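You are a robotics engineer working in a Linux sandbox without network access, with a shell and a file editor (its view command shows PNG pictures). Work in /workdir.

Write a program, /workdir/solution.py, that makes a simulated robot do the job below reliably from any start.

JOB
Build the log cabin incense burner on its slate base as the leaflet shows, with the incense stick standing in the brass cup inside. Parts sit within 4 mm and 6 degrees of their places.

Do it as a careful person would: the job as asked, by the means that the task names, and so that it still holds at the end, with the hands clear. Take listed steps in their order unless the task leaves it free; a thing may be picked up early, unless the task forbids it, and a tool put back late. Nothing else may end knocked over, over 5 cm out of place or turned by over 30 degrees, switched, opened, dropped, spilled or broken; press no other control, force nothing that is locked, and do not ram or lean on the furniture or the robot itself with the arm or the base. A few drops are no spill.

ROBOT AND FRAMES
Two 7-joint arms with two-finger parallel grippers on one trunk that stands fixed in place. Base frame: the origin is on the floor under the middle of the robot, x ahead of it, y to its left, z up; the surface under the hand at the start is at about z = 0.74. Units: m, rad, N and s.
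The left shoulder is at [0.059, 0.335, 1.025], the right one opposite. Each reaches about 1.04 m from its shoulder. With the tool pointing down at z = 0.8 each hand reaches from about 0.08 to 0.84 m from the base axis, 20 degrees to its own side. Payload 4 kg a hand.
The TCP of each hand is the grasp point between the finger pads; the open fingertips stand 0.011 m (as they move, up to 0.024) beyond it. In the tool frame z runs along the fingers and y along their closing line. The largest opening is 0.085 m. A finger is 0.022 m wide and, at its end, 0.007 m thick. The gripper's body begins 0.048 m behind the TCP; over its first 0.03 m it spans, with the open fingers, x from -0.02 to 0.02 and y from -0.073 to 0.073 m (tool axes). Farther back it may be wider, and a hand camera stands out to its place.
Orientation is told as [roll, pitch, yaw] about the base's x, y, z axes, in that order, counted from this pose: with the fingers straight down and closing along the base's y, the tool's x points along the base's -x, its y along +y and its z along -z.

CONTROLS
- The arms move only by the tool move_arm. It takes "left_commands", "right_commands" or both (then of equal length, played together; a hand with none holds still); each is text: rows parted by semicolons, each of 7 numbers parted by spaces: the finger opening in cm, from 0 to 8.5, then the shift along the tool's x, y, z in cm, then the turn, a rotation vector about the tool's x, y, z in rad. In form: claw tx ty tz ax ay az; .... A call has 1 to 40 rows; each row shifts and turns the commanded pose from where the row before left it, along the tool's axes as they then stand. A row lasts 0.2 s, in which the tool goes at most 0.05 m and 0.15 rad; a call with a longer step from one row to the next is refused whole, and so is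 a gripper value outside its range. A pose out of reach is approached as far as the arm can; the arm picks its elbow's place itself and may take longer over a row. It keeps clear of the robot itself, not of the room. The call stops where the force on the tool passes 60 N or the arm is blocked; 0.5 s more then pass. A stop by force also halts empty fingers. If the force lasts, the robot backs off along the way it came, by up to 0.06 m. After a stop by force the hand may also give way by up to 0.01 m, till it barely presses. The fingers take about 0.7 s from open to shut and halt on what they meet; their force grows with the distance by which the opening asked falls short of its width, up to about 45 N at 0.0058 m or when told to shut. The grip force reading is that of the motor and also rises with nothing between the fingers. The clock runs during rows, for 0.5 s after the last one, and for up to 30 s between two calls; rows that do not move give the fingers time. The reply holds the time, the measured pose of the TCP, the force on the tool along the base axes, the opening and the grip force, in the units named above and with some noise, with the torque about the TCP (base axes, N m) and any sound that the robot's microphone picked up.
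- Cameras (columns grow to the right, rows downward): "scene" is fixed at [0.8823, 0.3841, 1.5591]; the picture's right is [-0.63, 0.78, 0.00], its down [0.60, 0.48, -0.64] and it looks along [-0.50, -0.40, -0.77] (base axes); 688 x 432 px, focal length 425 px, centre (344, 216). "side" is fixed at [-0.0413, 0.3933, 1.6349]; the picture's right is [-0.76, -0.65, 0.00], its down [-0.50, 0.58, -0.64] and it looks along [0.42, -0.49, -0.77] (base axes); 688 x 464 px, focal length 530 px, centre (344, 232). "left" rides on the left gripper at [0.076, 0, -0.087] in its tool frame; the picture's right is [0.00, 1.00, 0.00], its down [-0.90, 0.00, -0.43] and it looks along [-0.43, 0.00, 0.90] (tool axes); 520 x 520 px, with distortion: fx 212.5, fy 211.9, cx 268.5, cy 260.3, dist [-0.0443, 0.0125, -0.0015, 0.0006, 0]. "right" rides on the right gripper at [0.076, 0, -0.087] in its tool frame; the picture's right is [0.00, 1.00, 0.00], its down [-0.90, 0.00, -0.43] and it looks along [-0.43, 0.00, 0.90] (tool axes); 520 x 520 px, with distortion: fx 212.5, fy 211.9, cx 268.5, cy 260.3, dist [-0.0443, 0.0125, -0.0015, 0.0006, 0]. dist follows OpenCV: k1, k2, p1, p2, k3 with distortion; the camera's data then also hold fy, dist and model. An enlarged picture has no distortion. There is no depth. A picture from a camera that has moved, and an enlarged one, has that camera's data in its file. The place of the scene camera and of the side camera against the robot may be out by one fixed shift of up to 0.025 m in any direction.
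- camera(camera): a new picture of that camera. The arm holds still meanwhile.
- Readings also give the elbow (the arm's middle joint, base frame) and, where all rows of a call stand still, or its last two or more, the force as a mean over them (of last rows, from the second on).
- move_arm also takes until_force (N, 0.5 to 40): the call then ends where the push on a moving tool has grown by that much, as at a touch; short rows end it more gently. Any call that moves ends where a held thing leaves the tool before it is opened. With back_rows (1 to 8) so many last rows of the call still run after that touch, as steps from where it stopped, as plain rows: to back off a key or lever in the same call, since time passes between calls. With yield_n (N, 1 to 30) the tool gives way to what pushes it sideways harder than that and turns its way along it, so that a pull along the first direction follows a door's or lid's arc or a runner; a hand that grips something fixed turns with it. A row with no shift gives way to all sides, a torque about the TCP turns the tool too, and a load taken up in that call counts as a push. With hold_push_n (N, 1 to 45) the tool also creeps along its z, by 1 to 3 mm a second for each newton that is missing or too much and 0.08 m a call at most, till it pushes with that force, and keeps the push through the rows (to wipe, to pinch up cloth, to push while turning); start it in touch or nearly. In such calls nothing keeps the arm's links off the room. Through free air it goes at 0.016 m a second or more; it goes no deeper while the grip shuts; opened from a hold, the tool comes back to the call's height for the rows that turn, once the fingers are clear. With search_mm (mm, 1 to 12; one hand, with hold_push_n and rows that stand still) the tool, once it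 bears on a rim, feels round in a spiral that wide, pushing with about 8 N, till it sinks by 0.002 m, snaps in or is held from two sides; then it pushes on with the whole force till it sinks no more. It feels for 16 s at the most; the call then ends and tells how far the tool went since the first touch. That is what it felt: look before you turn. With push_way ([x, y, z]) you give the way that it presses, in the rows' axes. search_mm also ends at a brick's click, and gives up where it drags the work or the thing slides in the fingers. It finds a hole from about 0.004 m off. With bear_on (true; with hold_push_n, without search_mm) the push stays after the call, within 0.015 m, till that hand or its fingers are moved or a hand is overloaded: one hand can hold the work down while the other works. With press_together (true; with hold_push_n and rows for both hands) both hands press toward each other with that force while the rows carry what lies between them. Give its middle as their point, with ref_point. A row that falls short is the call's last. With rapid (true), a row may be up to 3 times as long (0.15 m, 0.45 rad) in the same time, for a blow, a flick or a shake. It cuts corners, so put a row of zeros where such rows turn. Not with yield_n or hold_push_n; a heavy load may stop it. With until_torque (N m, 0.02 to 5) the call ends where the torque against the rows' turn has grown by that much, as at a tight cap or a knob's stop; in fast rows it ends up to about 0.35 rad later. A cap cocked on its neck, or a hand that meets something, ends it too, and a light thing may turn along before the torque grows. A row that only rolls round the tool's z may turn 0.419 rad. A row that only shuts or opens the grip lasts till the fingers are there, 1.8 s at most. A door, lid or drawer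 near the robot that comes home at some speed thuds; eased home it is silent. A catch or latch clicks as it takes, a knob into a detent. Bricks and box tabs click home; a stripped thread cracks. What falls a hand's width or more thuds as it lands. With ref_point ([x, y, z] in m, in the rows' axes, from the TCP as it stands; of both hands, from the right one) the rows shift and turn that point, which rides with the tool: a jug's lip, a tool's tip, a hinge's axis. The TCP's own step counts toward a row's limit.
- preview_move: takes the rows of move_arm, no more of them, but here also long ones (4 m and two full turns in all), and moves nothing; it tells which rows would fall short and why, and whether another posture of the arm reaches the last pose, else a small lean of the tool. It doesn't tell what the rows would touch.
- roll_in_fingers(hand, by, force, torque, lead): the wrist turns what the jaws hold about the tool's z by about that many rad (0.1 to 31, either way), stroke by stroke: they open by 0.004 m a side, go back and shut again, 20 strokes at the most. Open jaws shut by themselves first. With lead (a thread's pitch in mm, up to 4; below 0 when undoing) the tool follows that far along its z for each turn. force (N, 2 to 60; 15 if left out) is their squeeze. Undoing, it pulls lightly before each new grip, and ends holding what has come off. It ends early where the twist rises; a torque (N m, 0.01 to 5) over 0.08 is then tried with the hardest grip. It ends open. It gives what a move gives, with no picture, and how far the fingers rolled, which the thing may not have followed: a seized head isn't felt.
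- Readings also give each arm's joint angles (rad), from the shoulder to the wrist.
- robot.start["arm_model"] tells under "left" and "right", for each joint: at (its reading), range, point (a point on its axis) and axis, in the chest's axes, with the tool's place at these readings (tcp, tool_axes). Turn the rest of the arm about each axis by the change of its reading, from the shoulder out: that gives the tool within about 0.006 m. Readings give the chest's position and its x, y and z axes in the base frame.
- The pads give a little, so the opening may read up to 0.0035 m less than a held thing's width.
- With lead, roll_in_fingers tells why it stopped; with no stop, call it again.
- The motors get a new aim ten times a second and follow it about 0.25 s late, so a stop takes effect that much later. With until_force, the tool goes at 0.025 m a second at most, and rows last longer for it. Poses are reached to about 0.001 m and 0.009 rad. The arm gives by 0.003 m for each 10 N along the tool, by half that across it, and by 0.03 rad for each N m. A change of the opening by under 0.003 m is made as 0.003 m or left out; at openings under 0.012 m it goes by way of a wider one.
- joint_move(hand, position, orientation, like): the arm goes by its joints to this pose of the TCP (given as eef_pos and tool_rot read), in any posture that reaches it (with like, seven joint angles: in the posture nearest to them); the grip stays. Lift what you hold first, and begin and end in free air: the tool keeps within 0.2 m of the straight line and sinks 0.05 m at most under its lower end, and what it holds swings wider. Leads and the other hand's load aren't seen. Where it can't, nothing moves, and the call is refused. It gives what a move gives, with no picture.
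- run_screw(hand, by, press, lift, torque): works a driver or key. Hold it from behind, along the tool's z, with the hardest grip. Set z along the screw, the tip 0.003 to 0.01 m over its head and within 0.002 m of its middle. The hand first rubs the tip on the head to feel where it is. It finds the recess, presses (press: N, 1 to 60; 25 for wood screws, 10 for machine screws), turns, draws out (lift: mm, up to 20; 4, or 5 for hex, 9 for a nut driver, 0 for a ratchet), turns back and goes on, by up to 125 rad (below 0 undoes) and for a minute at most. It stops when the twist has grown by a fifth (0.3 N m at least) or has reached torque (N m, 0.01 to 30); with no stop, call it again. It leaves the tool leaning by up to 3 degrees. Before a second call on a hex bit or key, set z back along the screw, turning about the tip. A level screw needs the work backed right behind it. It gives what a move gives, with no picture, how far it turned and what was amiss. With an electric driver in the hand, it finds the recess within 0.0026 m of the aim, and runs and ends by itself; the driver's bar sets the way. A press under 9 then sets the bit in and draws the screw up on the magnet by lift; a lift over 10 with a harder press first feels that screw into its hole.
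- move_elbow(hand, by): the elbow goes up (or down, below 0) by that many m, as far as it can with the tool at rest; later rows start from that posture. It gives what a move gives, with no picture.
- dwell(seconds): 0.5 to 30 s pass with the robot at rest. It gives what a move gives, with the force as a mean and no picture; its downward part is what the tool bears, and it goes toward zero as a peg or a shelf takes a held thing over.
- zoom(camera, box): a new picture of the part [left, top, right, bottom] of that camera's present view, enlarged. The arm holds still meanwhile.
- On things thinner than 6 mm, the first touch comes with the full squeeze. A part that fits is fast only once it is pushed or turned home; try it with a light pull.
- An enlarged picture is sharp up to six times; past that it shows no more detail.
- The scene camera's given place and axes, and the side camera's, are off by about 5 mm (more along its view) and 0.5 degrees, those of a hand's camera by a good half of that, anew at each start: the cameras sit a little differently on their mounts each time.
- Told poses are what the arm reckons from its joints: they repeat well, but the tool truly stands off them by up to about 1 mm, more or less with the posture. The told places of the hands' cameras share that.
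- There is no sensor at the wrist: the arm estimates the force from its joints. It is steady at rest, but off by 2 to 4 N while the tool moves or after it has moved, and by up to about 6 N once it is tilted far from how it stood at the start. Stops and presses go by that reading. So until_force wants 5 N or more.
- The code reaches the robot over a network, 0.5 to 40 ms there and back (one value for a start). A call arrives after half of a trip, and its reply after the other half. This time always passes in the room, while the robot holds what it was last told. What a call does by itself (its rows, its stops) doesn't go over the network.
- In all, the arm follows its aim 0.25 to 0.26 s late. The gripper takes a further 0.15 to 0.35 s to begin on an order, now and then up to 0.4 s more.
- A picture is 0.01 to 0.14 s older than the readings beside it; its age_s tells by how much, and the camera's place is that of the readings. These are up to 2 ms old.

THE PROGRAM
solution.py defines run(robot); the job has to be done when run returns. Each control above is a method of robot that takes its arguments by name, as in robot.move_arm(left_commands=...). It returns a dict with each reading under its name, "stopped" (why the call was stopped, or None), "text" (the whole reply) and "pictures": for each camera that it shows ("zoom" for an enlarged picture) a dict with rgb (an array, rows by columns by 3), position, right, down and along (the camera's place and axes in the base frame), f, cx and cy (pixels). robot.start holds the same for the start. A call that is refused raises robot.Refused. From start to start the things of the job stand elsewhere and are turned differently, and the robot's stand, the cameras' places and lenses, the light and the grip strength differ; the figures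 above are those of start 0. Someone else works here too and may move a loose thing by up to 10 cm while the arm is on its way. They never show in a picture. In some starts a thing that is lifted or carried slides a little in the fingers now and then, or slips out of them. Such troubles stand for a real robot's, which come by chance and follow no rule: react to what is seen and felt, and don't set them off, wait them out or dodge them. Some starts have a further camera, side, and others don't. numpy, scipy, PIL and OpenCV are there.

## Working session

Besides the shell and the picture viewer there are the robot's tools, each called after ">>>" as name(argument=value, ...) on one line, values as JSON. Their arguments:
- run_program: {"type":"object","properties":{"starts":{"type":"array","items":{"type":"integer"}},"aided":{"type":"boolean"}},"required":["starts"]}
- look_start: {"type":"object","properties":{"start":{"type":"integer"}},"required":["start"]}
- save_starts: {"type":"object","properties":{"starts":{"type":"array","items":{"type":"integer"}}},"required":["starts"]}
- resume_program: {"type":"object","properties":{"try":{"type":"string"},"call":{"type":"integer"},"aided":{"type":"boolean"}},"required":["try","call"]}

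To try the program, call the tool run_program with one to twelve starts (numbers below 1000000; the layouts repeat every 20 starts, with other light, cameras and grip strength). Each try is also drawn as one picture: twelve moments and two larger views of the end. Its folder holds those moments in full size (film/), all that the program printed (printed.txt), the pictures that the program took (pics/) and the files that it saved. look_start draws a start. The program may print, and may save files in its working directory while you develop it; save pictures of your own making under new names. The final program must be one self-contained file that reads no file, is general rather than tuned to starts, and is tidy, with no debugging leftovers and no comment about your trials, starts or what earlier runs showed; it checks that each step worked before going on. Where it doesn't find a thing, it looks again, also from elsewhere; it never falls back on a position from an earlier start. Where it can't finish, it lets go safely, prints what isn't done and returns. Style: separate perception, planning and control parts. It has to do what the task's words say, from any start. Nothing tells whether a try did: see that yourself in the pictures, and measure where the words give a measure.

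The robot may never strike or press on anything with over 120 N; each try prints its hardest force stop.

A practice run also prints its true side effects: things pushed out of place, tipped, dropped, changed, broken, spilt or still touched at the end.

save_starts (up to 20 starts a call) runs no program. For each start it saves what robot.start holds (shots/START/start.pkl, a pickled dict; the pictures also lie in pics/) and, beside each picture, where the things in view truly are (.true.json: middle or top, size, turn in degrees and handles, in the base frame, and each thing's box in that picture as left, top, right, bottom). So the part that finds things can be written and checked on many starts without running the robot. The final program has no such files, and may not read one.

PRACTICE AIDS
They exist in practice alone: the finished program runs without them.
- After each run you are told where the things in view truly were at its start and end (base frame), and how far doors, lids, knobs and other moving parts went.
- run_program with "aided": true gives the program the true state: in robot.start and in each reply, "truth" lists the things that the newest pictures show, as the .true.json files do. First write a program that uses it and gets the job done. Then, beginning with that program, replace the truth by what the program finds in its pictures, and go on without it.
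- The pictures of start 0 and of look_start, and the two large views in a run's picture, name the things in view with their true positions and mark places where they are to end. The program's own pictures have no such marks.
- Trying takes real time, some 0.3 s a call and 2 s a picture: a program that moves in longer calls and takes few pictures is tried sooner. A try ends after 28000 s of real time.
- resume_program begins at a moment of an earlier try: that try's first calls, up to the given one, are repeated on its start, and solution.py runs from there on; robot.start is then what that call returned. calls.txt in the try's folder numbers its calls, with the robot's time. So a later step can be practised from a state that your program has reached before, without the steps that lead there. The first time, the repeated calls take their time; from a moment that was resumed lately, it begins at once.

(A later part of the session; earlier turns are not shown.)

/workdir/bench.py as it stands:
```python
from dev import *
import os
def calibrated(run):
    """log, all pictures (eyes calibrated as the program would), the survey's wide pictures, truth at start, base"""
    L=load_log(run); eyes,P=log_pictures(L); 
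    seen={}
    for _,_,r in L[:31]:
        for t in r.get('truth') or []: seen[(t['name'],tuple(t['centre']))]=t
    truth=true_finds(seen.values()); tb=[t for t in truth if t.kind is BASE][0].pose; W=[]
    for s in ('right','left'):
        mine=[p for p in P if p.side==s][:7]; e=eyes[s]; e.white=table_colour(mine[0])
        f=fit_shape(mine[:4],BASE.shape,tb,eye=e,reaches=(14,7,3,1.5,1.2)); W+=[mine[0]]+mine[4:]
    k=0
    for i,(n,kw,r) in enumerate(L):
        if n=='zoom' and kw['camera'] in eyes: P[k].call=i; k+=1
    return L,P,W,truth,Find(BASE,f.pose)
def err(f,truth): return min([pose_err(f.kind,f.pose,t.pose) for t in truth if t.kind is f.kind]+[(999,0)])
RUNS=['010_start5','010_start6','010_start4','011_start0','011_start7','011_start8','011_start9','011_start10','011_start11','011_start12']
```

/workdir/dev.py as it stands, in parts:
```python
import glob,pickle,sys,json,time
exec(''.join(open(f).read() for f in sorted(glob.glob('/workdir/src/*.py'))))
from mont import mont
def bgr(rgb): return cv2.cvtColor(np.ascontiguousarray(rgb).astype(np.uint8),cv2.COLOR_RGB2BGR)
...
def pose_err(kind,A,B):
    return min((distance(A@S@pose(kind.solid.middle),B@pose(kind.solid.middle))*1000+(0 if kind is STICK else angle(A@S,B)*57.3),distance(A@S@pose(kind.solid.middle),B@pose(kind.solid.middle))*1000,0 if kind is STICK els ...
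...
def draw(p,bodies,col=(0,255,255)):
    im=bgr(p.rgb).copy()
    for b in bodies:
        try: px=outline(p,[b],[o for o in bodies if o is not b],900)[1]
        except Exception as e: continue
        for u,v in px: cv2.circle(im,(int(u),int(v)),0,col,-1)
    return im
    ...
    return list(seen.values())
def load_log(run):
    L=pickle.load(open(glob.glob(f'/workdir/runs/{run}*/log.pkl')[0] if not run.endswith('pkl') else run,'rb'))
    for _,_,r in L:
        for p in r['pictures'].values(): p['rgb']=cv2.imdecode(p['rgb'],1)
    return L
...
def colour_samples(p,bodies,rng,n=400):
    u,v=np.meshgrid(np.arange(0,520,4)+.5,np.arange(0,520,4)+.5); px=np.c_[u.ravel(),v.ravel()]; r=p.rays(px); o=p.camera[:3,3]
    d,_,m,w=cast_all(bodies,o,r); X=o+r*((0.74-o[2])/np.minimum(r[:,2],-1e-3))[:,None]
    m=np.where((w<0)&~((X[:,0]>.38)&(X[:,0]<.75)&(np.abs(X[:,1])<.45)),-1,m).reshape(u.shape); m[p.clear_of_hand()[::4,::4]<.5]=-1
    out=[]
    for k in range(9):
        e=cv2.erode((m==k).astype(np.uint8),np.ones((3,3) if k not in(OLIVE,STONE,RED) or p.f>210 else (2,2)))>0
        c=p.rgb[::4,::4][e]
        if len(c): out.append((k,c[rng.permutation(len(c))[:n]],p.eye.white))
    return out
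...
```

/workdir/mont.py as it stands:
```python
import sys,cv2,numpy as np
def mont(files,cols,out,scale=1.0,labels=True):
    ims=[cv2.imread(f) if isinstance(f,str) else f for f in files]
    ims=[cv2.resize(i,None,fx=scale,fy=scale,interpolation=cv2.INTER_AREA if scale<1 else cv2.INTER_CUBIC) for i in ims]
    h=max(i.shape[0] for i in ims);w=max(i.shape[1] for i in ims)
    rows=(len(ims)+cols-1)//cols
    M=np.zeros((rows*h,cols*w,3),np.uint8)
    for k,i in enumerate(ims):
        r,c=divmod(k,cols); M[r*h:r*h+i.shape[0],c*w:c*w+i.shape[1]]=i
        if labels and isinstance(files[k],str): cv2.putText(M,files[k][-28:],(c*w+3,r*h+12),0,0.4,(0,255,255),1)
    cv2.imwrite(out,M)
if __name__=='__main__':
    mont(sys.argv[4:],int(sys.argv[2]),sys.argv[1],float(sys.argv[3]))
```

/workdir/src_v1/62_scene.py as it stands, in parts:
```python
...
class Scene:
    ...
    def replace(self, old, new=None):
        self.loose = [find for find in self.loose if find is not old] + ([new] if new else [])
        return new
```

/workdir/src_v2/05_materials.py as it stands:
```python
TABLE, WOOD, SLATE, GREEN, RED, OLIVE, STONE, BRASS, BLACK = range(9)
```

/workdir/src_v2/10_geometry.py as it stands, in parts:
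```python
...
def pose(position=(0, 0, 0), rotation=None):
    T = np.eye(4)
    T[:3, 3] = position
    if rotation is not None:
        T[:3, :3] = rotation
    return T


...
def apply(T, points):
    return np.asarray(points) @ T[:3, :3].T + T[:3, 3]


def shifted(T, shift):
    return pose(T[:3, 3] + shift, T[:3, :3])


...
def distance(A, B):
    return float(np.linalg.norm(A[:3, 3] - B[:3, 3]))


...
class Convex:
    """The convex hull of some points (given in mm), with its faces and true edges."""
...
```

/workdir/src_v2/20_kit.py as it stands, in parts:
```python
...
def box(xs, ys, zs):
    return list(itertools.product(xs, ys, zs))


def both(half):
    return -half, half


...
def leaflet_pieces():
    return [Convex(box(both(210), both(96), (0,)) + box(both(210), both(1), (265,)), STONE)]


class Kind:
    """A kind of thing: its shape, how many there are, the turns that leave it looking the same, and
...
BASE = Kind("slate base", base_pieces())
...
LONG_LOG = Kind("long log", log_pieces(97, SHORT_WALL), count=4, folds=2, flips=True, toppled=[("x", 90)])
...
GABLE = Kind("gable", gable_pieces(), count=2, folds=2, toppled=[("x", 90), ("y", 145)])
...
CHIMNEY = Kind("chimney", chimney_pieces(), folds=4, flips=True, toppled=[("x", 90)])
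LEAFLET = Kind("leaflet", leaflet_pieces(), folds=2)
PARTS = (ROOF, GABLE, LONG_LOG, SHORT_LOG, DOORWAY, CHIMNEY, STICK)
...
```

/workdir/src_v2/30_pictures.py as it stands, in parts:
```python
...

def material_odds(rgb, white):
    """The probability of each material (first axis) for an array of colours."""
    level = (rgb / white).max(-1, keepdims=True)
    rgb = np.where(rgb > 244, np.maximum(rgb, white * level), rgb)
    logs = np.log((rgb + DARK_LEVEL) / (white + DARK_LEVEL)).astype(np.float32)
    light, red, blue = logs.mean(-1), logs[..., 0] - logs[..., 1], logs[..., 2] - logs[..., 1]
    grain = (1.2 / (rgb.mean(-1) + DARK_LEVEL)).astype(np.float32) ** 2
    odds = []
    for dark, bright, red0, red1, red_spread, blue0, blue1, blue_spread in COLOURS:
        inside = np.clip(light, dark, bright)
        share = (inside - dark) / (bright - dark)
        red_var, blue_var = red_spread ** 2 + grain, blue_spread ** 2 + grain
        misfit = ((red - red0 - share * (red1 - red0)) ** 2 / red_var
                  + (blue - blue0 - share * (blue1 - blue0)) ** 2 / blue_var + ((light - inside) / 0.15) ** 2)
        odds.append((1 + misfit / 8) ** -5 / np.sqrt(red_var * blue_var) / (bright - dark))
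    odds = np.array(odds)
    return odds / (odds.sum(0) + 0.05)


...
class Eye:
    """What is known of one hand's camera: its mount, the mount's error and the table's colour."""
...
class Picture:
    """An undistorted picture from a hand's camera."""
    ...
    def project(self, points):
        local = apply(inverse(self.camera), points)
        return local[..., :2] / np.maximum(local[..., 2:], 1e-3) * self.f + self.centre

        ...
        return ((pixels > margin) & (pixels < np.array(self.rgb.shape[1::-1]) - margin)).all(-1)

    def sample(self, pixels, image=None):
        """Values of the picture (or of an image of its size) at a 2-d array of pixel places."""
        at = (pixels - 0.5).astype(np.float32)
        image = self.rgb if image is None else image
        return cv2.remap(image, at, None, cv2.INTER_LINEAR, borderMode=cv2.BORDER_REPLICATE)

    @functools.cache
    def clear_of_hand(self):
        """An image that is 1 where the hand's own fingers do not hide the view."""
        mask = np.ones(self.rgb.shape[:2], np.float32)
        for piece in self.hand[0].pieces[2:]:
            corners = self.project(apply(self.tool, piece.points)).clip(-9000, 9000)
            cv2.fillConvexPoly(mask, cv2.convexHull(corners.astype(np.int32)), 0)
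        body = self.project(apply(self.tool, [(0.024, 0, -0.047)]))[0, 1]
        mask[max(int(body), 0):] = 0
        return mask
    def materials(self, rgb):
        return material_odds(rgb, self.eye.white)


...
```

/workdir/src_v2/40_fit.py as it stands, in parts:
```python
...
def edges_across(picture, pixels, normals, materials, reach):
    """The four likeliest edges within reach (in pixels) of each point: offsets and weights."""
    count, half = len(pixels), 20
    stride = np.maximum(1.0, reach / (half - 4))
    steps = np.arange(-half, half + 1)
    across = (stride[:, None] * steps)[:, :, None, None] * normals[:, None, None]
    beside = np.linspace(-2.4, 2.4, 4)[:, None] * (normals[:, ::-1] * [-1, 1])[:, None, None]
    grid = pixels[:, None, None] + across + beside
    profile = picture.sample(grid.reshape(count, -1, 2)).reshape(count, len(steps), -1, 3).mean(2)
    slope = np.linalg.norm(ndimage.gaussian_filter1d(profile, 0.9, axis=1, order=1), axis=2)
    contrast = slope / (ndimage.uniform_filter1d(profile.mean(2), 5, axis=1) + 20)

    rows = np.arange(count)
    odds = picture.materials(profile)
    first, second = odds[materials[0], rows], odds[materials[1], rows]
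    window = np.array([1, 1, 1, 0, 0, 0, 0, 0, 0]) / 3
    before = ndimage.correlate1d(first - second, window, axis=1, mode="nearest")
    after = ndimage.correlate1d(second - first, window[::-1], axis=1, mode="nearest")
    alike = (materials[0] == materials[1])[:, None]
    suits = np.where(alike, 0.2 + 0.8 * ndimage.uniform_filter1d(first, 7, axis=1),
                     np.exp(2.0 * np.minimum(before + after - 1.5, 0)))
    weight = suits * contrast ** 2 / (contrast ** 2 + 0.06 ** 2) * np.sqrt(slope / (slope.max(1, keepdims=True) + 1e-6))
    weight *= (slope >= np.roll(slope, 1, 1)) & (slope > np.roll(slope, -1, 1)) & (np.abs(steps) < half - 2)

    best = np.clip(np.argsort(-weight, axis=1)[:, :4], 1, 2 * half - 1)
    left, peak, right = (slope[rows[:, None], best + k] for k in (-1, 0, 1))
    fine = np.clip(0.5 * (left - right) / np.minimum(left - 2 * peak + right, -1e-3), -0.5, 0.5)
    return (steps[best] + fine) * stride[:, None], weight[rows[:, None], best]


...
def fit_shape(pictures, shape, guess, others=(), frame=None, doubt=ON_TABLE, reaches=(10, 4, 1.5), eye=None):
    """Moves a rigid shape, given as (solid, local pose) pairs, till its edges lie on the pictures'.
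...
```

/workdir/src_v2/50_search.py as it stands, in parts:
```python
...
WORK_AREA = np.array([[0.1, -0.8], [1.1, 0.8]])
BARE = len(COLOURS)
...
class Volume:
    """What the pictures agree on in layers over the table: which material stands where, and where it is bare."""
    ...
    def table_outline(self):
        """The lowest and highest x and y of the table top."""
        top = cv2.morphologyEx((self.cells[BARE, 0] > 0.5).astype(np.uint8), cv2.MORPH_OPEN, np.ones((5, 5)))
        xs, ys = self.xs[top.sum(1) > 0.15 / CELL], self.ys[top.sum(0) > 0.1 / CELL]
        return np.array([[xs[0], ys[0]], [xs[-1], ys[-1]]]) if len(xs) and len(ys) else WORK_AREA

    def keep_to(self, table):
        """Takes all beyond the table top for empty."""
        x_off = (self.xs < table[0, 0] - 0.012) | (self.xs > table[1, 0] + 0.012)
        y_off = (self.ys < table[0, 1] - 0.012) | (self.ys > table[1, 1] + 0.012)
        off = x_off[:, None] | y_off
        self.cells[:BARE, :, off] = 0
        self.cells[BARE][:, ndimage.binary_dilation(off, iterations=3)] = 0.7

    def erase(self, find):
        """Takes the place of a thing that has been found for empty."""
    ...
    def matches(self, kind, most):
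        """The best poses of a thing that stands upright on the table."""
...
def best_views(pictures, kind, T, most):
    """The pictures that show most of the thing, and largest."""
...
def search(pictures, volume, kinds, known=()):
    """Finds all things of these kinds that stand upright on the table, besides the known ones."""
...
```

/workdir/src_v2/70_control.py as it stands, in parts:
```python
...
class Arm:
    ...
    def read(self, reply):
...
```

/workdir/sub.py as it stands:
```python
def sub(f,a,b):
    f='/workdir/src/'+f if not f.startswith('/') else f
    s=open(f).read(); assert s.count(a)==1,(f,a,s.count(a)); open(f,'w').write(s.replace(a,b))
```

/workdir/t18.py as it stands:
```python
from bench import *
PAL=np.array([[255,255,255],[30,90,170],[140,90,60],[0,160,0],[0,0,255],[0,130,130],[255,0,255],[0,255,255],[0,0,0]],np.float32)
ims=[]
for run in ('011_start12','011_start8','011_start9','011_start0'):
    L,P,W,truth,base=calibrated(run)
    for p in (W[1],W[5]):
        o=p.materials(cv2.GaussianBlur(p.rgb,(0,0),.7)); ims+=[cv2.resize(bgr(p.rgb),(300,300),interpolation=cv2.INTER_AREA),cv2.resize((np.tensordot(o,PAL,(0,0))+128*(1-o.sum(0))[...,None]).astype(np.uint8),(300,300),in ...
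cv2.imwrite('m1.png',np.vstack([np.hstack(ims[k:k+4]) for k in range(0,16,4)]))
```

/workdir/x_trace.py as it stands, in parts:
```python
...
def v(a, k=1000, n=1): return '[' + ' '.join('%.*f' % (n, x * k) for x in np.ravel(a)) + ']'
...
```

View /workdir/m1.png

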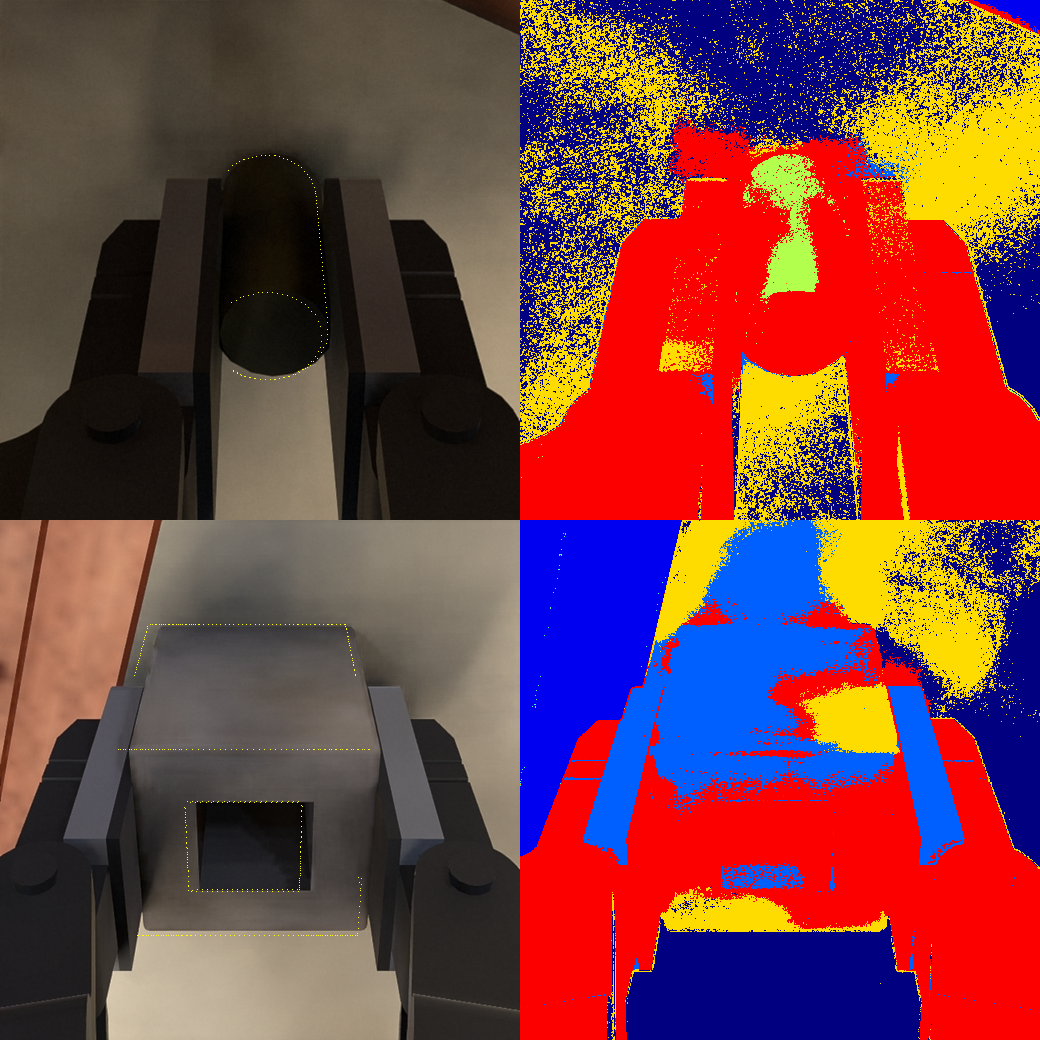

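```bash
cd /workdir && free -g | head -2; python3 - <<'EOF'
import glob,re
for f in glob.glob('src/*.py')+['dev.py']:
    s=open(f).read(); t=s.replace('clear_of_hand()','clear_of_hand').replace('    @functools.cache\n    def clear_of_hand','    @functools.cached_property\n    def clear_of_hand')
    if s!=t: open(f,'w').write(t)
s=open('dev.py').read()
s=s.replace("def load_log(run):","def load_log(run,last=None):").replace("else run,'rb'))","else run,'rb'))[:last]")
open('dev.py','w').write(s)
s=open('bench.py').read()
s=s.replace("def calibrated(run):","def calibrated(run,last=31):").replace("load_log(run)","load_log(run,last)")
open('bench.py','w').write(s)
EOF
python3 t18.py
```

```text
               total        used        free      shared  buff/cache   available
Mem:               3           0           3           0           0           3
```

View /workdir/m1.png

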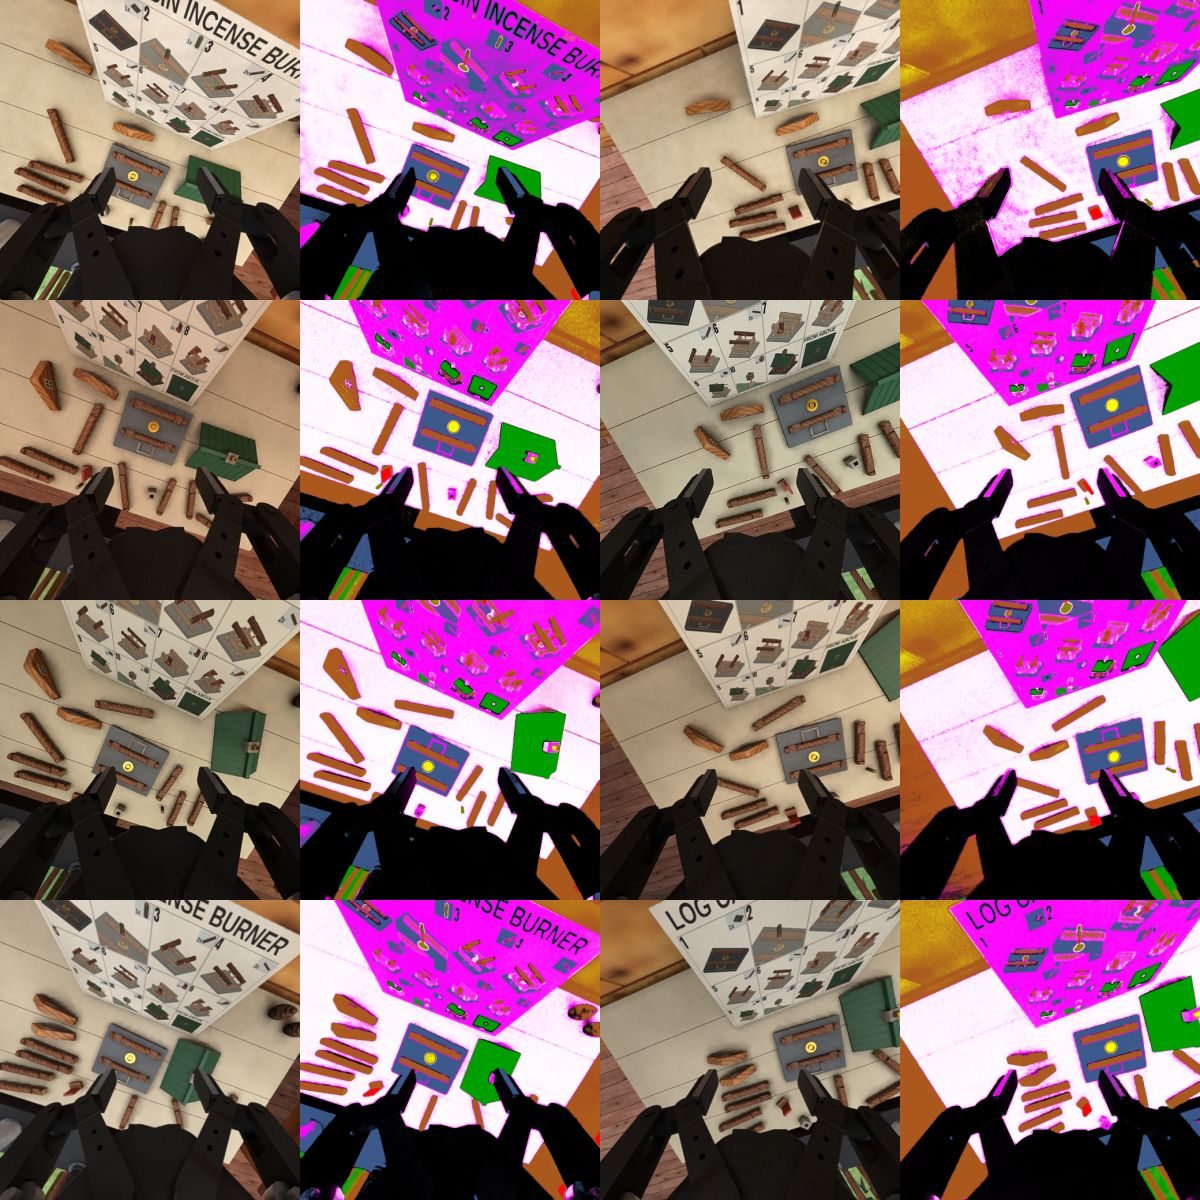

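```bash
cd /workdir && cat > t19.py <<'EOF'
from bench import *
KS={k.name:k for k in (BASE,LEAFLET,*PARTS)}
rng=np.random.default_rng(0); data=[]
for run in ['011_start0','011_start4','011_start7','011_start9','011_start10','011_start11']:
    B=pickle.load(open(f'bench/{run}.pkl','rb')); L,P,W,truth,base=calibrated(run,B[-1]['call']+1); P={p.call:p for p in P}; del L
    for b in B:
        if b['score']>0.7 or b['who']=='sight_load':
            p=P[b['call']]; p.eye.error=b['error']
            bodies=[(KS[n].solid,b['pose']@T) for n,T in b['shape']]+[(KS[n].solid,T) for n,T in b['others']]
            if b['who'] in('sight','sight_load'): data+=colour_samples(p,bodies,rng,150)
pickle.dump(data,open('col3.pkl','wb'))
EOF
python3 t19.py; python3 - <<'EOF'
from dev import *
data=pickle.load(open('col3.pkl','rb'))
for k,n in enumerate('TABLE WOOD SLATE GREEN RED OLIVE STONE BRASS BLACK'.split()):
    D=[(c,t) for kk,c,t in data if kk==k]
    f=np.vstack([np.log((c+6)/(t+6)) for c,t in D]);u=f[:,0]-f[:,1];v=f[:,2]-f[:,1];l=f.mean(1)
    print(n,len(f),end=' ')
    for a in np.arange(-3.2,0.6,0.4):
        s=(l>=a)&(l<a+0.4)
        if s.mean()>0.004: print('[%.1f %.0f%% u%.2f/%.3f v%.2f/%.3f]'%(a+.2,100*s.mean(),np.median(u[s]),1.48*np.median(np.abs(u[s]-np.median(u[s]))),np.median(v[s]),1.48*np.median(np.abs(v[s]-np.median(v[s])))),end=' ')
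    print()
EOF
```

```text
TABLE 54083 [-1.4 1% u0.42/0.318 v-0.18/0.195] [-1.0 2% u0.02/0.044 v-0.02/0.050] [-0.6 10% u0.01/0.020 v-0.01/0.025] [-0.2 63% u0.00/0.014 v-0.00/0.016] [0.2 24% u-0.01/0.011 v0.01/0.012] 
WOOD 49770 [-3.0 0% u0.43/0.207 v-0.04/0.174] [-2.6 1% u0.47/0.148 v-0.17/0.172] [-2.2 2% u0.43/0.134 v-0.22/0.195] [-1.8 7% u0.42/0.093 v-0.24/0.151] [-1.4 19% u0.42/0.070 v-0.27/0.133] [-1.0 42% u0.36/0.067 v-0.22/0.129] [-0.6 28% u0.32/0.048 v-0.17/0.112] [-0.2 1% u0.30/0.026 v-0.23/0.139] 
SLATE 25495 [-3.0 1% u0.14/0.148 v0.04/0.142] [-2.6 1% u0.08/0.096 v0.06/0.129] [-2.2 2% u-0.00/0.065 v0.14/0.088] [-1.8 6% u-0.02/0.051 v0.10/0.105] [-1.4 11% u-0.05/0.039 v0.12/0.052] [-1.0 32% u-0.07/0.026 v0.15/0.034] [-0.6 46% u-0.08/0.016 v0.15/0.021] [-0.2 1% u-0.08/0.013 v0.16/0.018] 
GREEN 7994 [-1.8 5% u-0.38/0.135 v-0.23/0.080] [-1.4 25% u-0.46/0.061 v-0.21/0.071] [-1.0 55% u-0.49/0.055 v-0.16/0.043] [-0.6 14% u-0.45/0.115 v-0.14/0.049] 
RED 6245 [-3.0 0% u0.92/0.171 v0.06/0.114] [-2.6 2% u1.14/0.193 v-0.03/0.156] [-2.2 5% u1.02/0.205 v-0.15/0.127] [-1.8 19% u1.00/0.152 v-0.13/0.082] [-1.4 36% u0.98/0.142 v-0.09/0.067] [-1.0 24% u0.80/0.177 v0.02/0.122] [-0.6 15% u0.67/0.119 v0.06/0.033] 
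OLIVE 8889 [-3.0 2% u0.18/0.196 v-0.15/0.157] [-2.6 6% u0.16/0.179 v-0.36/0.207] [-2.2 14% u0.11/0.116 v-0.44/0.161] [-1.8 26% u0.10/0.073 v-0.44/0.144] [-1.4 21% u0.07/0.064 v-0.44/0.138] [-1.0 11% u0.01/0.030 v-0.36/0.127] [-0.6 19% u0.01/0.016 v-0.28/0.037] 
STONE 18013 [-2.2 1% u0.15/0.077 v-0.04/0.148] [-1.8 2% u0.09/0.100 v-0.02/0.129] [-1.4 9% u0.07/0.102 v-0.05/0.122] [-1.0 21% u0.05/0.073 v-0.01/0.086] [-0.6 30% u0.03/0.030 v0.03/0.041] [-0.2 28% u0.01/0.027 v0.05/0.019] [0.2 9% u-0.03/0.012 v0.07/0.020] 
BRASS 11763 [-2.6 1% u0.77/0.131 v-0.85/0.328] [-2.2 8% u0.59/0.088 v-1.32/0.318] [-1.8 11% u0.44/0.109 v-1.49/0.453] [-1.4 14% u0.31/0.064 v-1.15/0.342] [-1.0 11% u0.26/0.043 v-1.09/0.163] [-0.6 12% u0.22/0.036 v-1.01/0.104] [-0.2 22% u0.12/0.088 v-0.82/0.224] [0.2 21% u-0.06/0.031 v-0.31/0.337] 
BLACK 3650 [-3.0 15% u0.10/0.118 v-0.03/0.118] [-2.6 18% u0.09/0.084 v-0.00/0.111] [-2.2 24% u0.08/0.065 v-0.01/0.073] [-1.8 23% u0.05/0.057 v0.02/0.070] [-1.4 13% u0.02/0.038 v0.08/0.058] [-1.0 3% u0.02/0.045 v0.08/0.084] 
```

```bash
cd /workdir && cat > t20.py <<'EOF'
"""caches the bench with its pictures"""
from bench import *
rng=np.random.default_rng(0); out=[]
for run in ['011_start0','011_start4','011_start7','011_start9','011_start10','011_start11']:
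    B=pickle.load(open(f'bench/{run}.pkl','rb')); L,P,W,truth,base=calibrated(run,B[-1]['call']+1); P={p.call:p for p in P}
    for b in B:
        name=b['shape'][0][0]
        if b['score']<0.78 or rng.random()<(0.2 if 'log' in name or 'base' in name else 0.5):
            p=P[b['call']]; b['run']=run; b['data']=dict(L[b['call']][2]['pictures']['zoom']); b['white']=p.eye.white; b['mount']=p.eye.mount
            b['gap']=[r for _,_,r in L[:b['call']] if 'time_s' in r][-1][p.side+'_finger_gap']; out.append(b)
pickle.dump(out,open('bench/all.pkl','wb')); print(len(out))
EOF
python3 t20.py; cat > t21.py <<'EOF'
from bench import *
import types
KS={k.name:k for k in (BASE,LEAFLET,*PARTS)}
B=pickle.load(open('bench/all.pkl','rb'))
def pic(b):
    e=Eye.__new__(Eye); e.mount,e.white,e.error=b['mount'],b['white'],b['error']; return Picture(b['data'],e,b['gap'])
def args(b): return [(KS[n].solid,T) for n,T in b['shape']],[(KS[n].solid,T) for n,T in b['others']]
def evaluate(show=True):
    R=collections.defaultdict(list); rng=np.random.default_rng(0)
    for b in B:
        if b['score']<0.25: continue
        p=pic(b); shape,others=args(b)
        f=fit_shape([p],shape,b['guess'],others,b['frame'],b['doubt'],b['reaches']); b['new']=f
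        a=rng.uniform(0,6.3); wrong=shifted(f.pose,0.005*np.array([np.cos(a),np.sin(a),0]))
        w=fit_shape([p],shape,wrong,others,None,np.full(6,1e-4),(1.2,))
        R[b['who'],b['shape'][0][0]].append((b['score'],f.score,w.score,distance(f.pose,b['pose'])*1000))
    for k,v in sorted(R.items()):
        v=np.array(v); print('%-11s %-9s n%2d old %.2f %.2f new %.2f %.2f wrong %.2f %.2f moved %.1f'%(k[0],k[1][:9],len(v),v[:,0].min(),np.median(v[:,0]),v[:,1].min(),np.median(v[:,1]),np.median(v[:,2]),v[:,2].max(),v[:,3].max()))
if __name__=='__main__': evaluate()
EOF
python3 - <<'EOF'
from sub import sub
sub('30_pictures.py','''def material_odds(rgb, white):
    """The probability of each material (first axis) for an array of colours."""''','''def likelihoods(rgb, white):
    """How likely each material (first axis) is to show these colours."""''')
sub('30_pictures.py','''    odds = []
''','''    grain += (0.05 * np.minimum(light + 0.6, 0)) ** 2
    odds = []
''')
sub('30_pictures.py','''                  + (blue - blue0 - share * (blue1 - blue0)) ** 2 / blue_var + ((light - inside) / 0.15) ** 2)''','''                  + (blue - blue0 - share * (blue1 - blue0)) ** 2 / blue_var
                  + ((light - inside) / np.where(light > bright, 0.15, 0.4)) ** 2)''')
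sub('30_pictures.py','''    odds = np.array(odds)
    return odds / (odds.sum(0) + 0.05)
''','''    return np.array(odds)
''')
sub('30_pictures.py','''        return material_odds(rgb, self.eye.white)
''','''        odds = likelihoods(rgb, self.eye.white)
        return odds / (odds.sum(0) + 0.05)
''')
sub('40_fit.py','''    odds = picture.materials(profile)
    first, second = odds[materials[0], rows], odds[materials[1], rows]
    window = np.array([1, 1, 1, 0, 0, 0, 0, 0, 0]) / 3
    before = ndimage.correlate1d(first - second, window, axis=1, mode="nearest")
    after = ndimage.correlate1d(second - first, window[::-1], axis=1, mode="nearest")
    alike = (materials[0] == materials[1])[:, None]
    suits = np.where(alike, 0.2 + 0.8 * ndimage.uniform_filter1d(first, 7, axis=1),
                     np.exp(2.0 * np.minimum(before + after - 1.5, 0)))
''','''    odds = likelihoods(profile, picture.eye.white)
    odds = np.sqrt(odds / (odds.max(0) + 0.02))
    window = np.array([1, 1, 1, 0, 0, 0, 0, 0, 0]) / 3
    before = ndimage.correlate1d(odds[materials[0], rows], window, axis=1, mode="nearest")
    after = ndimage.correlate1d(odds[materials[1], rows], window[::-1], axis=1, mode="nearest")
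    suits = (0.03 + before) * (0.03 + after)
''')
EOF
time python3 t21.py
```

```text
235
sight       chimney   n 6 old 0.65 0.87 new 0.70 0.96 wrong 0.05 0.10 moved 0.1
sight       doorway   n 4 old 0.96 0.98 new 0.98 0.98 wrong 0.18 0.34 moved 0.0
sight       gable     n 8 old 0.90 0.97 new 0.95 0.98 wrong 0.07 0.75 moved 0.0
sight       incense s n 5 old 0.76 0.97 new 0.95 0.97 wrong 0.10 0.20 moved 0.0
sight       long log  n11 old 0.74 0.98 new 0.90 0.99 wrong 0.05 0.86 moved 0.1
sight       roof      n 4 old 0.92 0.96 new 0.91 0.95 wrong 0.35 0.61 moved 0.0
sight       short log n10 old 0.97 0.98 new 0.98 0.99 wrong 0.05 0.89 moved 0.2
sight_cabin slate bas n53 old 0.67 0.89 new 0.65 0.91 wrong 0.11 0.80 moved 0.6
sight_load  chimney   n10 old 0.40 0.76 new 0.57 0.94 wrong 0.14 0.32 moved 8.2
sight_load  doorway   n10 old 0.56 0.92 new 0.83 0.93 wrong 0.05 0.43 moved 5.1
sight_load  gable     n14 old 0.89 0.96 new 0.90 0.93 wrong 0.06 0.46 moved 0.1
sight_load  incense s n17 old 0.33 0.74 new 0.45 0.68 wrong 0.13 0.17 moved 1.2
sight_load  long log  n15 old 0.74 0.95 new 0.87 0.95 wrong 0.06 0.88 moved 0.1
sight_load  roof      n 8 old 0.91 0.95 new 0.92 0.94 wrong 0.06 0.67 moved 0.0
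sight_load  short log n15 old 0.91 0.96 new 0.93 0.95 wrong 0.02 0.89 moved 0.2
sits        chimney   n 2 old 0.96 0.96 new 0.94 0.95 wrong 0.03 0.04 moved 0.0
sits        doorway   n 6 old 0.77 0.86 new 0.69 0.84 wrong 0.07 0.42 moved 0.3
sits        gable     n 8 old 0.86 0.96 new 0.84 0.92 wrong 0.06 0.52 moved 0.1
sits        incense s n 8 old 0.68 0.78 new 0.75 0.82 wrong 0.13 0.22 moved 0.2
sits        long log  n 6 old 0.79 0.99 new 0.86 0.97 wrong 0.08 0.90 moved 0.1
sits        roof      n 1 old 0.92 0.92 new 0.86 0.86 wrong 0.02 0.02 moved 0.0
sits        short log n 3 old 0.97 0.98 new 0.95 0.97 wrong 0.08 0.12 moved 0.1
real	0m16.547s
user	0m30.941s
sys	0m0.856s
```

```bash
cd /workdir && python3 - <<'EOF'
import re,glob
import numpy as np
for f in sorted(glob.glob('runs/011_*/trace.txt')):
    L=open(f).read().split('\n'); n=0; ev=[]; sq=[]
    for i,l in enumerate(L):
        if 'grasp #' in l: n=0; g=l.split('#')[-1].split()[0]; sq.append(int(l.split()[-1]))
        m=re.search(r'#(\d+)\s+fit sight_load (.*) s([\d.]+) n\d+ d \[(.*?)\] \[(.*?)\]',l)
        if m:
            n+=1; d=np.array(m[4].split(),float); r=np.array(m[5].split(),float)
            if n in(2,3) and (abs(d).max()>1.2 or abs(r).max()>1.5 or float(m[3])<0.55): ev.append('g%s/%d %s %s %s %s'%(g,n,m[2][:7],m[3],m[4],m[5]))
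    print(f[5:17],'sq',int(np.median(sq)),len(sq),'|',' ; '.join(ev[:7]))
EOF
```

```text
011_start0/t sq 41 18 | g10/2 doorway 0.53 0.1 -0.1 -0.3 -0.1 0.2 0.2 ; g13/2 long lo 0.96 1.4 0.3 1.7 -0.0 -0.1 0.3
011_start10/ sq 30 14 | 
011_start11/ sq 18 15 | g8/2 long lo 0.99 -0.2 0.0 1.9 -0.0 -0.4 0.2 ; g12/3 gable 0.97 -0.4 -0.0 2.0 -0.0 0.5 -0.1
011_start12/ sq 21 37 | g9/2 incense 0.86 -1.6 0.3 1.3 -0.5 -2.5 -0.2 ; g11/2 incense 0.84 -1.6 0.0 1.3 -0.1 -2.0 -0.0 ; g13/2 incense 0.81 3.1 0.1 -2.4 -0.2 4.4 -0.1 ; g16/2 incense 0.85 1.9 0.1 -1.3 -0.3 3.4 -0.1 ; g18/2 incense 0.87 2.0 -0.1 -1.4 0.1 3.2 0.1 ; g21/2 incense 0.86 1.7 -0.1 -1.4 0.0 2.0 0.0 ; g24/2 incense 0.84 -1.7 0.1 1.5 -0.1 -2.3 -0.0
011_start4/t sq 16 14 | 
011_start7/t sq 22 14 | g9/2 long lo 0.94 -0.2 0.0 3.5 -0.1 -0.3 -0.1 ; g11/2 gable 0.97 0.2 0.1 4.0 -0.2 0.6 -0.2
011_start8/t sq 30 32 | g5/2 incense 0.91 -2.5 -0.1 2.0 0.4 -3.0 0.1 ; g15/2 incense 0.63 2.9 -0.3 -2.0 0.2 4.0 0.0 ; g18/2 incense 0.85 -3.0 0.1 2.3 -0.1 -4.0 -0.0 ; g26/2 incense 0.85 2.0 0.1 -1.5 -0.2 3.3 -0.1 ; g26/3 incense 0.54 0.1 -0.1 -0.1 -0.1 0.2 -0.0 ; g27/2 incense 0.84 1.6 0.1 -1.0 -0.2 2.9 -0.1
011_start9/t sq 18 9 | 
```

```bash
cd /workdir && cat > t22.py <<'EOF'
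from bench import *
for run in sys.argv[1:]:
    L,P,W,truth,base=calibrated(run)
    V=Volume(W,WORK_AREA); table=V.table_outline(); V.keep_to(table); V.erase(base)
    for t in truth:
        if t.kind in (LEAFLET,GABLE,LONG_LOG):
            M=V.matches(t.kind,3*t.kind.count+5); e=[pose_err(t.kind,m,t.pose) for m in M]; k=int(np.argmin([a+b for a,b in e]))
            views=best_views(W,t.kind,t.pose,3); r=(14,7,3) if t.kind is LEAFLET else (8,4,2.5)
            f=fit_shape(views,t.kind.shape,t.pose,reaches=r); g=fit_shape(views,t.kind.shape,M[k],reaches=r)
            print(run[4:],t.kind.name,np.round(t.pose[:2,3],2),'rank',k,np.round(e[k]),'from truth %.2f n%d'%(f.score,f.seen),np.round(pose_err(t.kind,f.pose,t.pose)),'from guess %.2f'%g.score)
            if t.kind is LEAFLET: mont([draw(p,[(t.kind.solid,f.pose)],(0,0,255)) for p in views[:2]],2,'m1.png')
EOF
python3 t22.py 011_start8 011_start12
```

```text
start8 long log [0.36 0.29] rank 5 [1. 2.] from truth 0.80 n215 [2. 0.] from guess 0.79
start8 long log [0.43 0.21] rank 3 [1. 2.] from truth 0.84 n283 [1. 0.] from guess 0.83
start8 long log [ 0.42 -0.07] rank 1 [1. 0.] from truth 0.92 n279 [2. 0.] from guess 0.92
start8 long log [0.58 0.11] rank 0 [2. 1.] from truth 0.96 n252 [2. 0.] from guess 0.96
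start8 gable [0.68 0.26] rank 1 [1. 1.] from truth 0.91 n110 [2. 0.] from guess 0.92
start8 gable [0.74 0.13] rank 0 [3. 2.] from truth 0.92 n99 [1. 0.] from guess 0.91
start8 leaflet [0.89 0.01] rank 2 [6. 0.] from truth 0.56 n210 [1. 1.] from guess 0.57
start12 long log [0.27 0.22] rank 3 [2. 2.] from truth 0.93 n139 [1. 0.] from guess 0.93
start12 long log [0.34 0.24] rank 2 [1. 0.] from truth 0.90 n215 [1. 1.] from guess 0.90
start12 long log [0.39 0.19] rank 1 [2. 2.] from truth 0.97 n276 [1. 0.] from guess 0.95
start12 long log [0.53 0.2 ] rank 0 [1. 0.] from truth 0.97 n234 [1. 0.] from guess 0.98
start12 gable [ 0.63 -0.04] rank 0 [1. 2.] from truth 0.95 n130 [1. 0.] from guess 0.96
start12 gable [0.79 0.23] rank 0 [306.  12.] from truth 0.90 n118 [1. 0.] from guess 0.96
start12 leaflet [ 0.78 -0.13] rank 3 [49. 13.] from truth 0.56 n185 [1. 0.] from guess 0.21
```

View /workdir/m1.png

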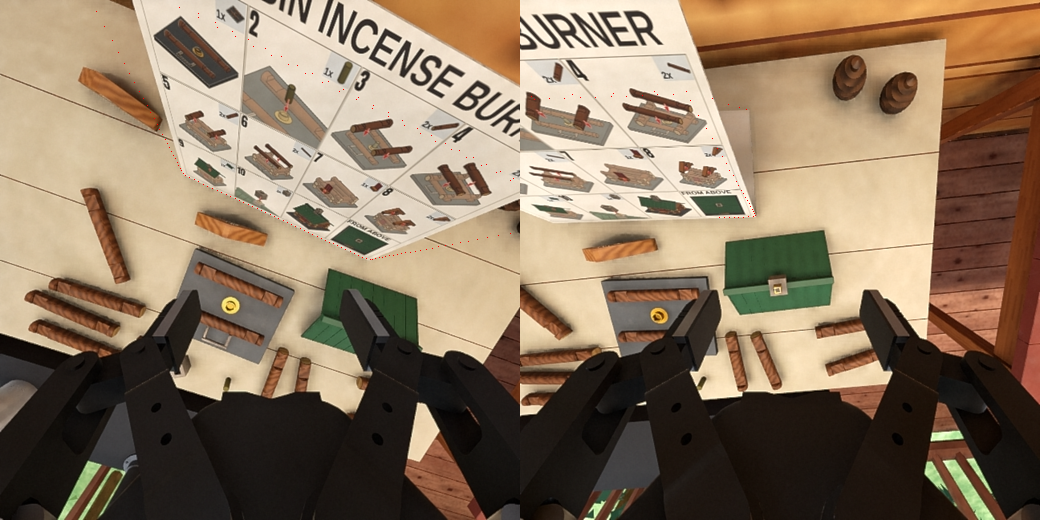

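```bash
cd /workdir && cat > t23.py <<'EOF'
from bench import *
L,P,W,truth,base=calibrated('011_start12')
t=[t for t in truth if t.kind is LEAFLET][0]; print([x for _,_,r in L for x in r.get('truth') or [] if 'leaflet' in x['name']][0])
ims=[]
for p in (W[1],W[2],W[5],W[6]):
    im=bgr(p.rgb).copy()
    for e in LEAFLET.solid.edges:
        px=p.project(apply(t.pose,np.linspace(*e,60)))
        for u,v in px: cv2.circle(im,(int(u),int(v)),1,(0,0,255),-1)
    ims.append(im[:330])
cv2.imwrite('m1.png',np.vstack([np.hstack(ims[:2]),np.hstack(ims[2:])]))
EOF
python3 t23.py
```

```text
{'name': 'log cabin leaflet', 'centre': [0.781, -0.129, 0.873], 'size': [0.42, 0.193, 0.265], 'yaw': -94.0, 'tilt': 0, 'foot_top_z': [0.74, 1.005]}
```

View /workdir/m1.png

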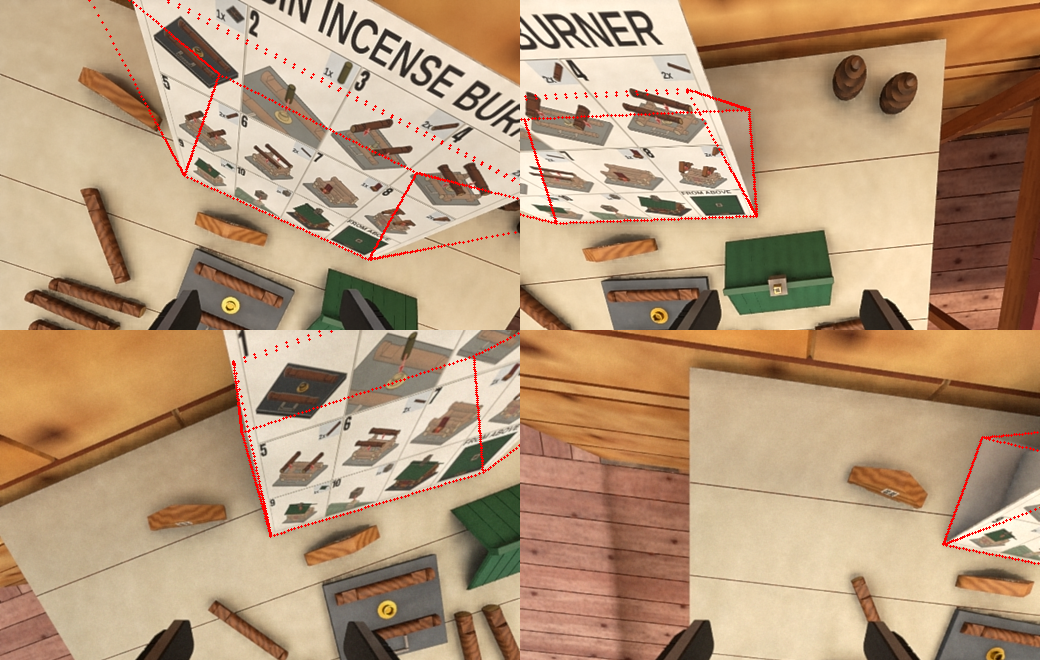

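```bash
cd /workdir && cat > t24.py <<'EOF'
from bench import *
for run in ('011_start12','011_start0'):
  L,P,W,truth,base=calibrated(run)
  t=[t for t in truth if t.kind is LEAFLET][0]; out=[]
  for off in (0,15,30,38,45,60,75,96):
    K=Kind('l',[Convex(box(both(210),both(96),(0,))+box(both(210),(off-1,off+1),(265,)),STONE)])
    f=fit_shape(best_views(W,K,t.pose,4),K.shape,t.pose,reaches=(6,3)); out.append('%d:%.2f'%(off,f.score))
  print(run,*out)
EOF
python3 t24.py
```

```text
011_start12 0:0.58 15:0.67 30:0.73 38:0.77 45:0.81 60:0.89 75:0.74 96:0.69
011_start0 0:0.60 15:0.65 30:0.72 38:0.76 45:0.79 60:0.91 75:0.73 96:0.65
```

```bash
cd /workdir && cat > t24.py <<'EOF'
from bench import *
D=[calibrated(run)[2:4] for run in ('011_start12','011_start0','011_start8')]
for off,h in itertools.product((54,57,60,63),(265,)):
    K=Kind('l',[Convex(box(both(210),both(96),(0,))+box(both(210),(off-1,off+1),(h,)),STONE)]); out=[]
    for W,truth in D:
        t=[t for t in truth if t.kind is LEAFLET][0]
        f=fit_shape(best_views(W,K,t.pose,4),K.shape,t.pose,reaches=(6,3)); out.append('%.2f'%(f.score))
    print(off,h,*out)
EOF
python3 t24.py
```

```text
54 265 0.91 0.88 0.93
57 265 0.89 0.89 0.93
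60 265 0.89 0.91 0.92
63 265 0.83 0.88 0.93
```

```bash
cd /workdir && python3 - <<'EOF'
from sub import sub
sub('20_kit.py','box(both(210), both(1), (265,))','box(both(210), (56, 58), (265,))')
sub('20_kit.py','leaflet_pieces(), folds=2)','leaflet_pieces())')
EOF
cat > t25.py <<'EOF'
from bench import *
L,P,W,truth,base=calibrated('011_start12')
V=Volume(W,WORK_AREA); table=V.table_outline(); V.keep_to(table)
t=[t for t in truth if t.kind is LEAFLET][0]
print([np.round(pose_err(LEAFLET,m,t.pose)) for m in V.matches(LEAFLET,8)])
ims=[np.dstack([V.cells[WOOD,k],V.cells[STONE,k],V.cells[BARE,k]])[::-1,::-1]*255 for k in (0,3)]
cv2.imwrite('m1.png',cv2.resize(np.hstack(ims).astype(np.uint8),None,fx=1.5,fy=1.5))
EOF
python3 t25.py
```

```text
[array([ 95., 153.]), array([78., 45.]), array([60., 36.]), array([94., 45.]), array([69., 27.]), array([ 47., 126.]), array([  9., 178.]), array([106.,  28.])]
```

View /workdir/m1.png

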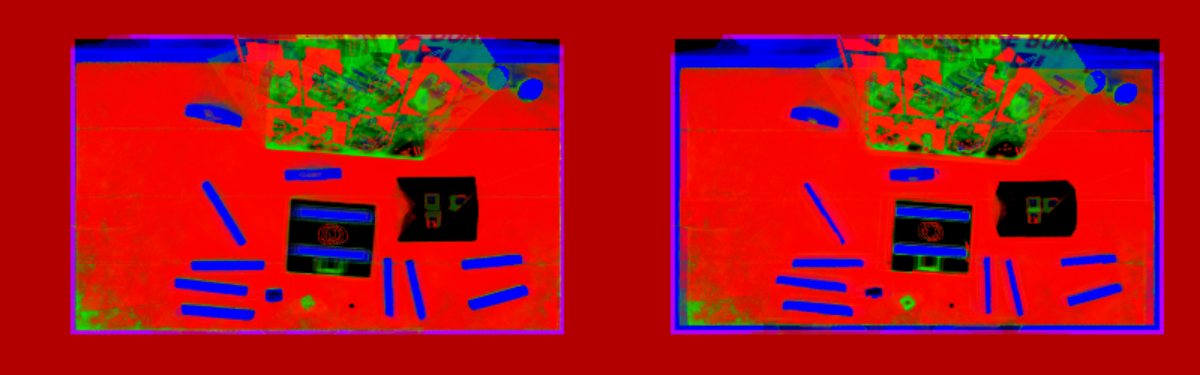

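```bash
cd /workdir && cat > t18.py <<'EOF'
from bench import *
PAL=np.array([[255,255,255],[30,90,170],[140,90,60],[0,160,0],[0,0,255],[0,130,130],[255,0,255],[0,255,255],[0,0,0]],np.float32)
L,P,W,truth,base=calibrated(sys.argv[1]); ims=[]
for p in W:
    o=p.materials(cv2.GaussianBlur(p.rgb,(0,0),.7)); ims+=[cv2.resize((np.tensordot(o,PAL,(0,0))+128*(1-o.sum(0))[...,None]).astype(np.uint8),(260,260),interpolation=cv2.INTER_AREA)]
cv2.imwrite('m1.png',np.vstack([np.hstack(ims[k:k+4]) for k in range(0,8,4)]))
EOF
python3 t18.py 011_start12
```

```text
(no output)
```

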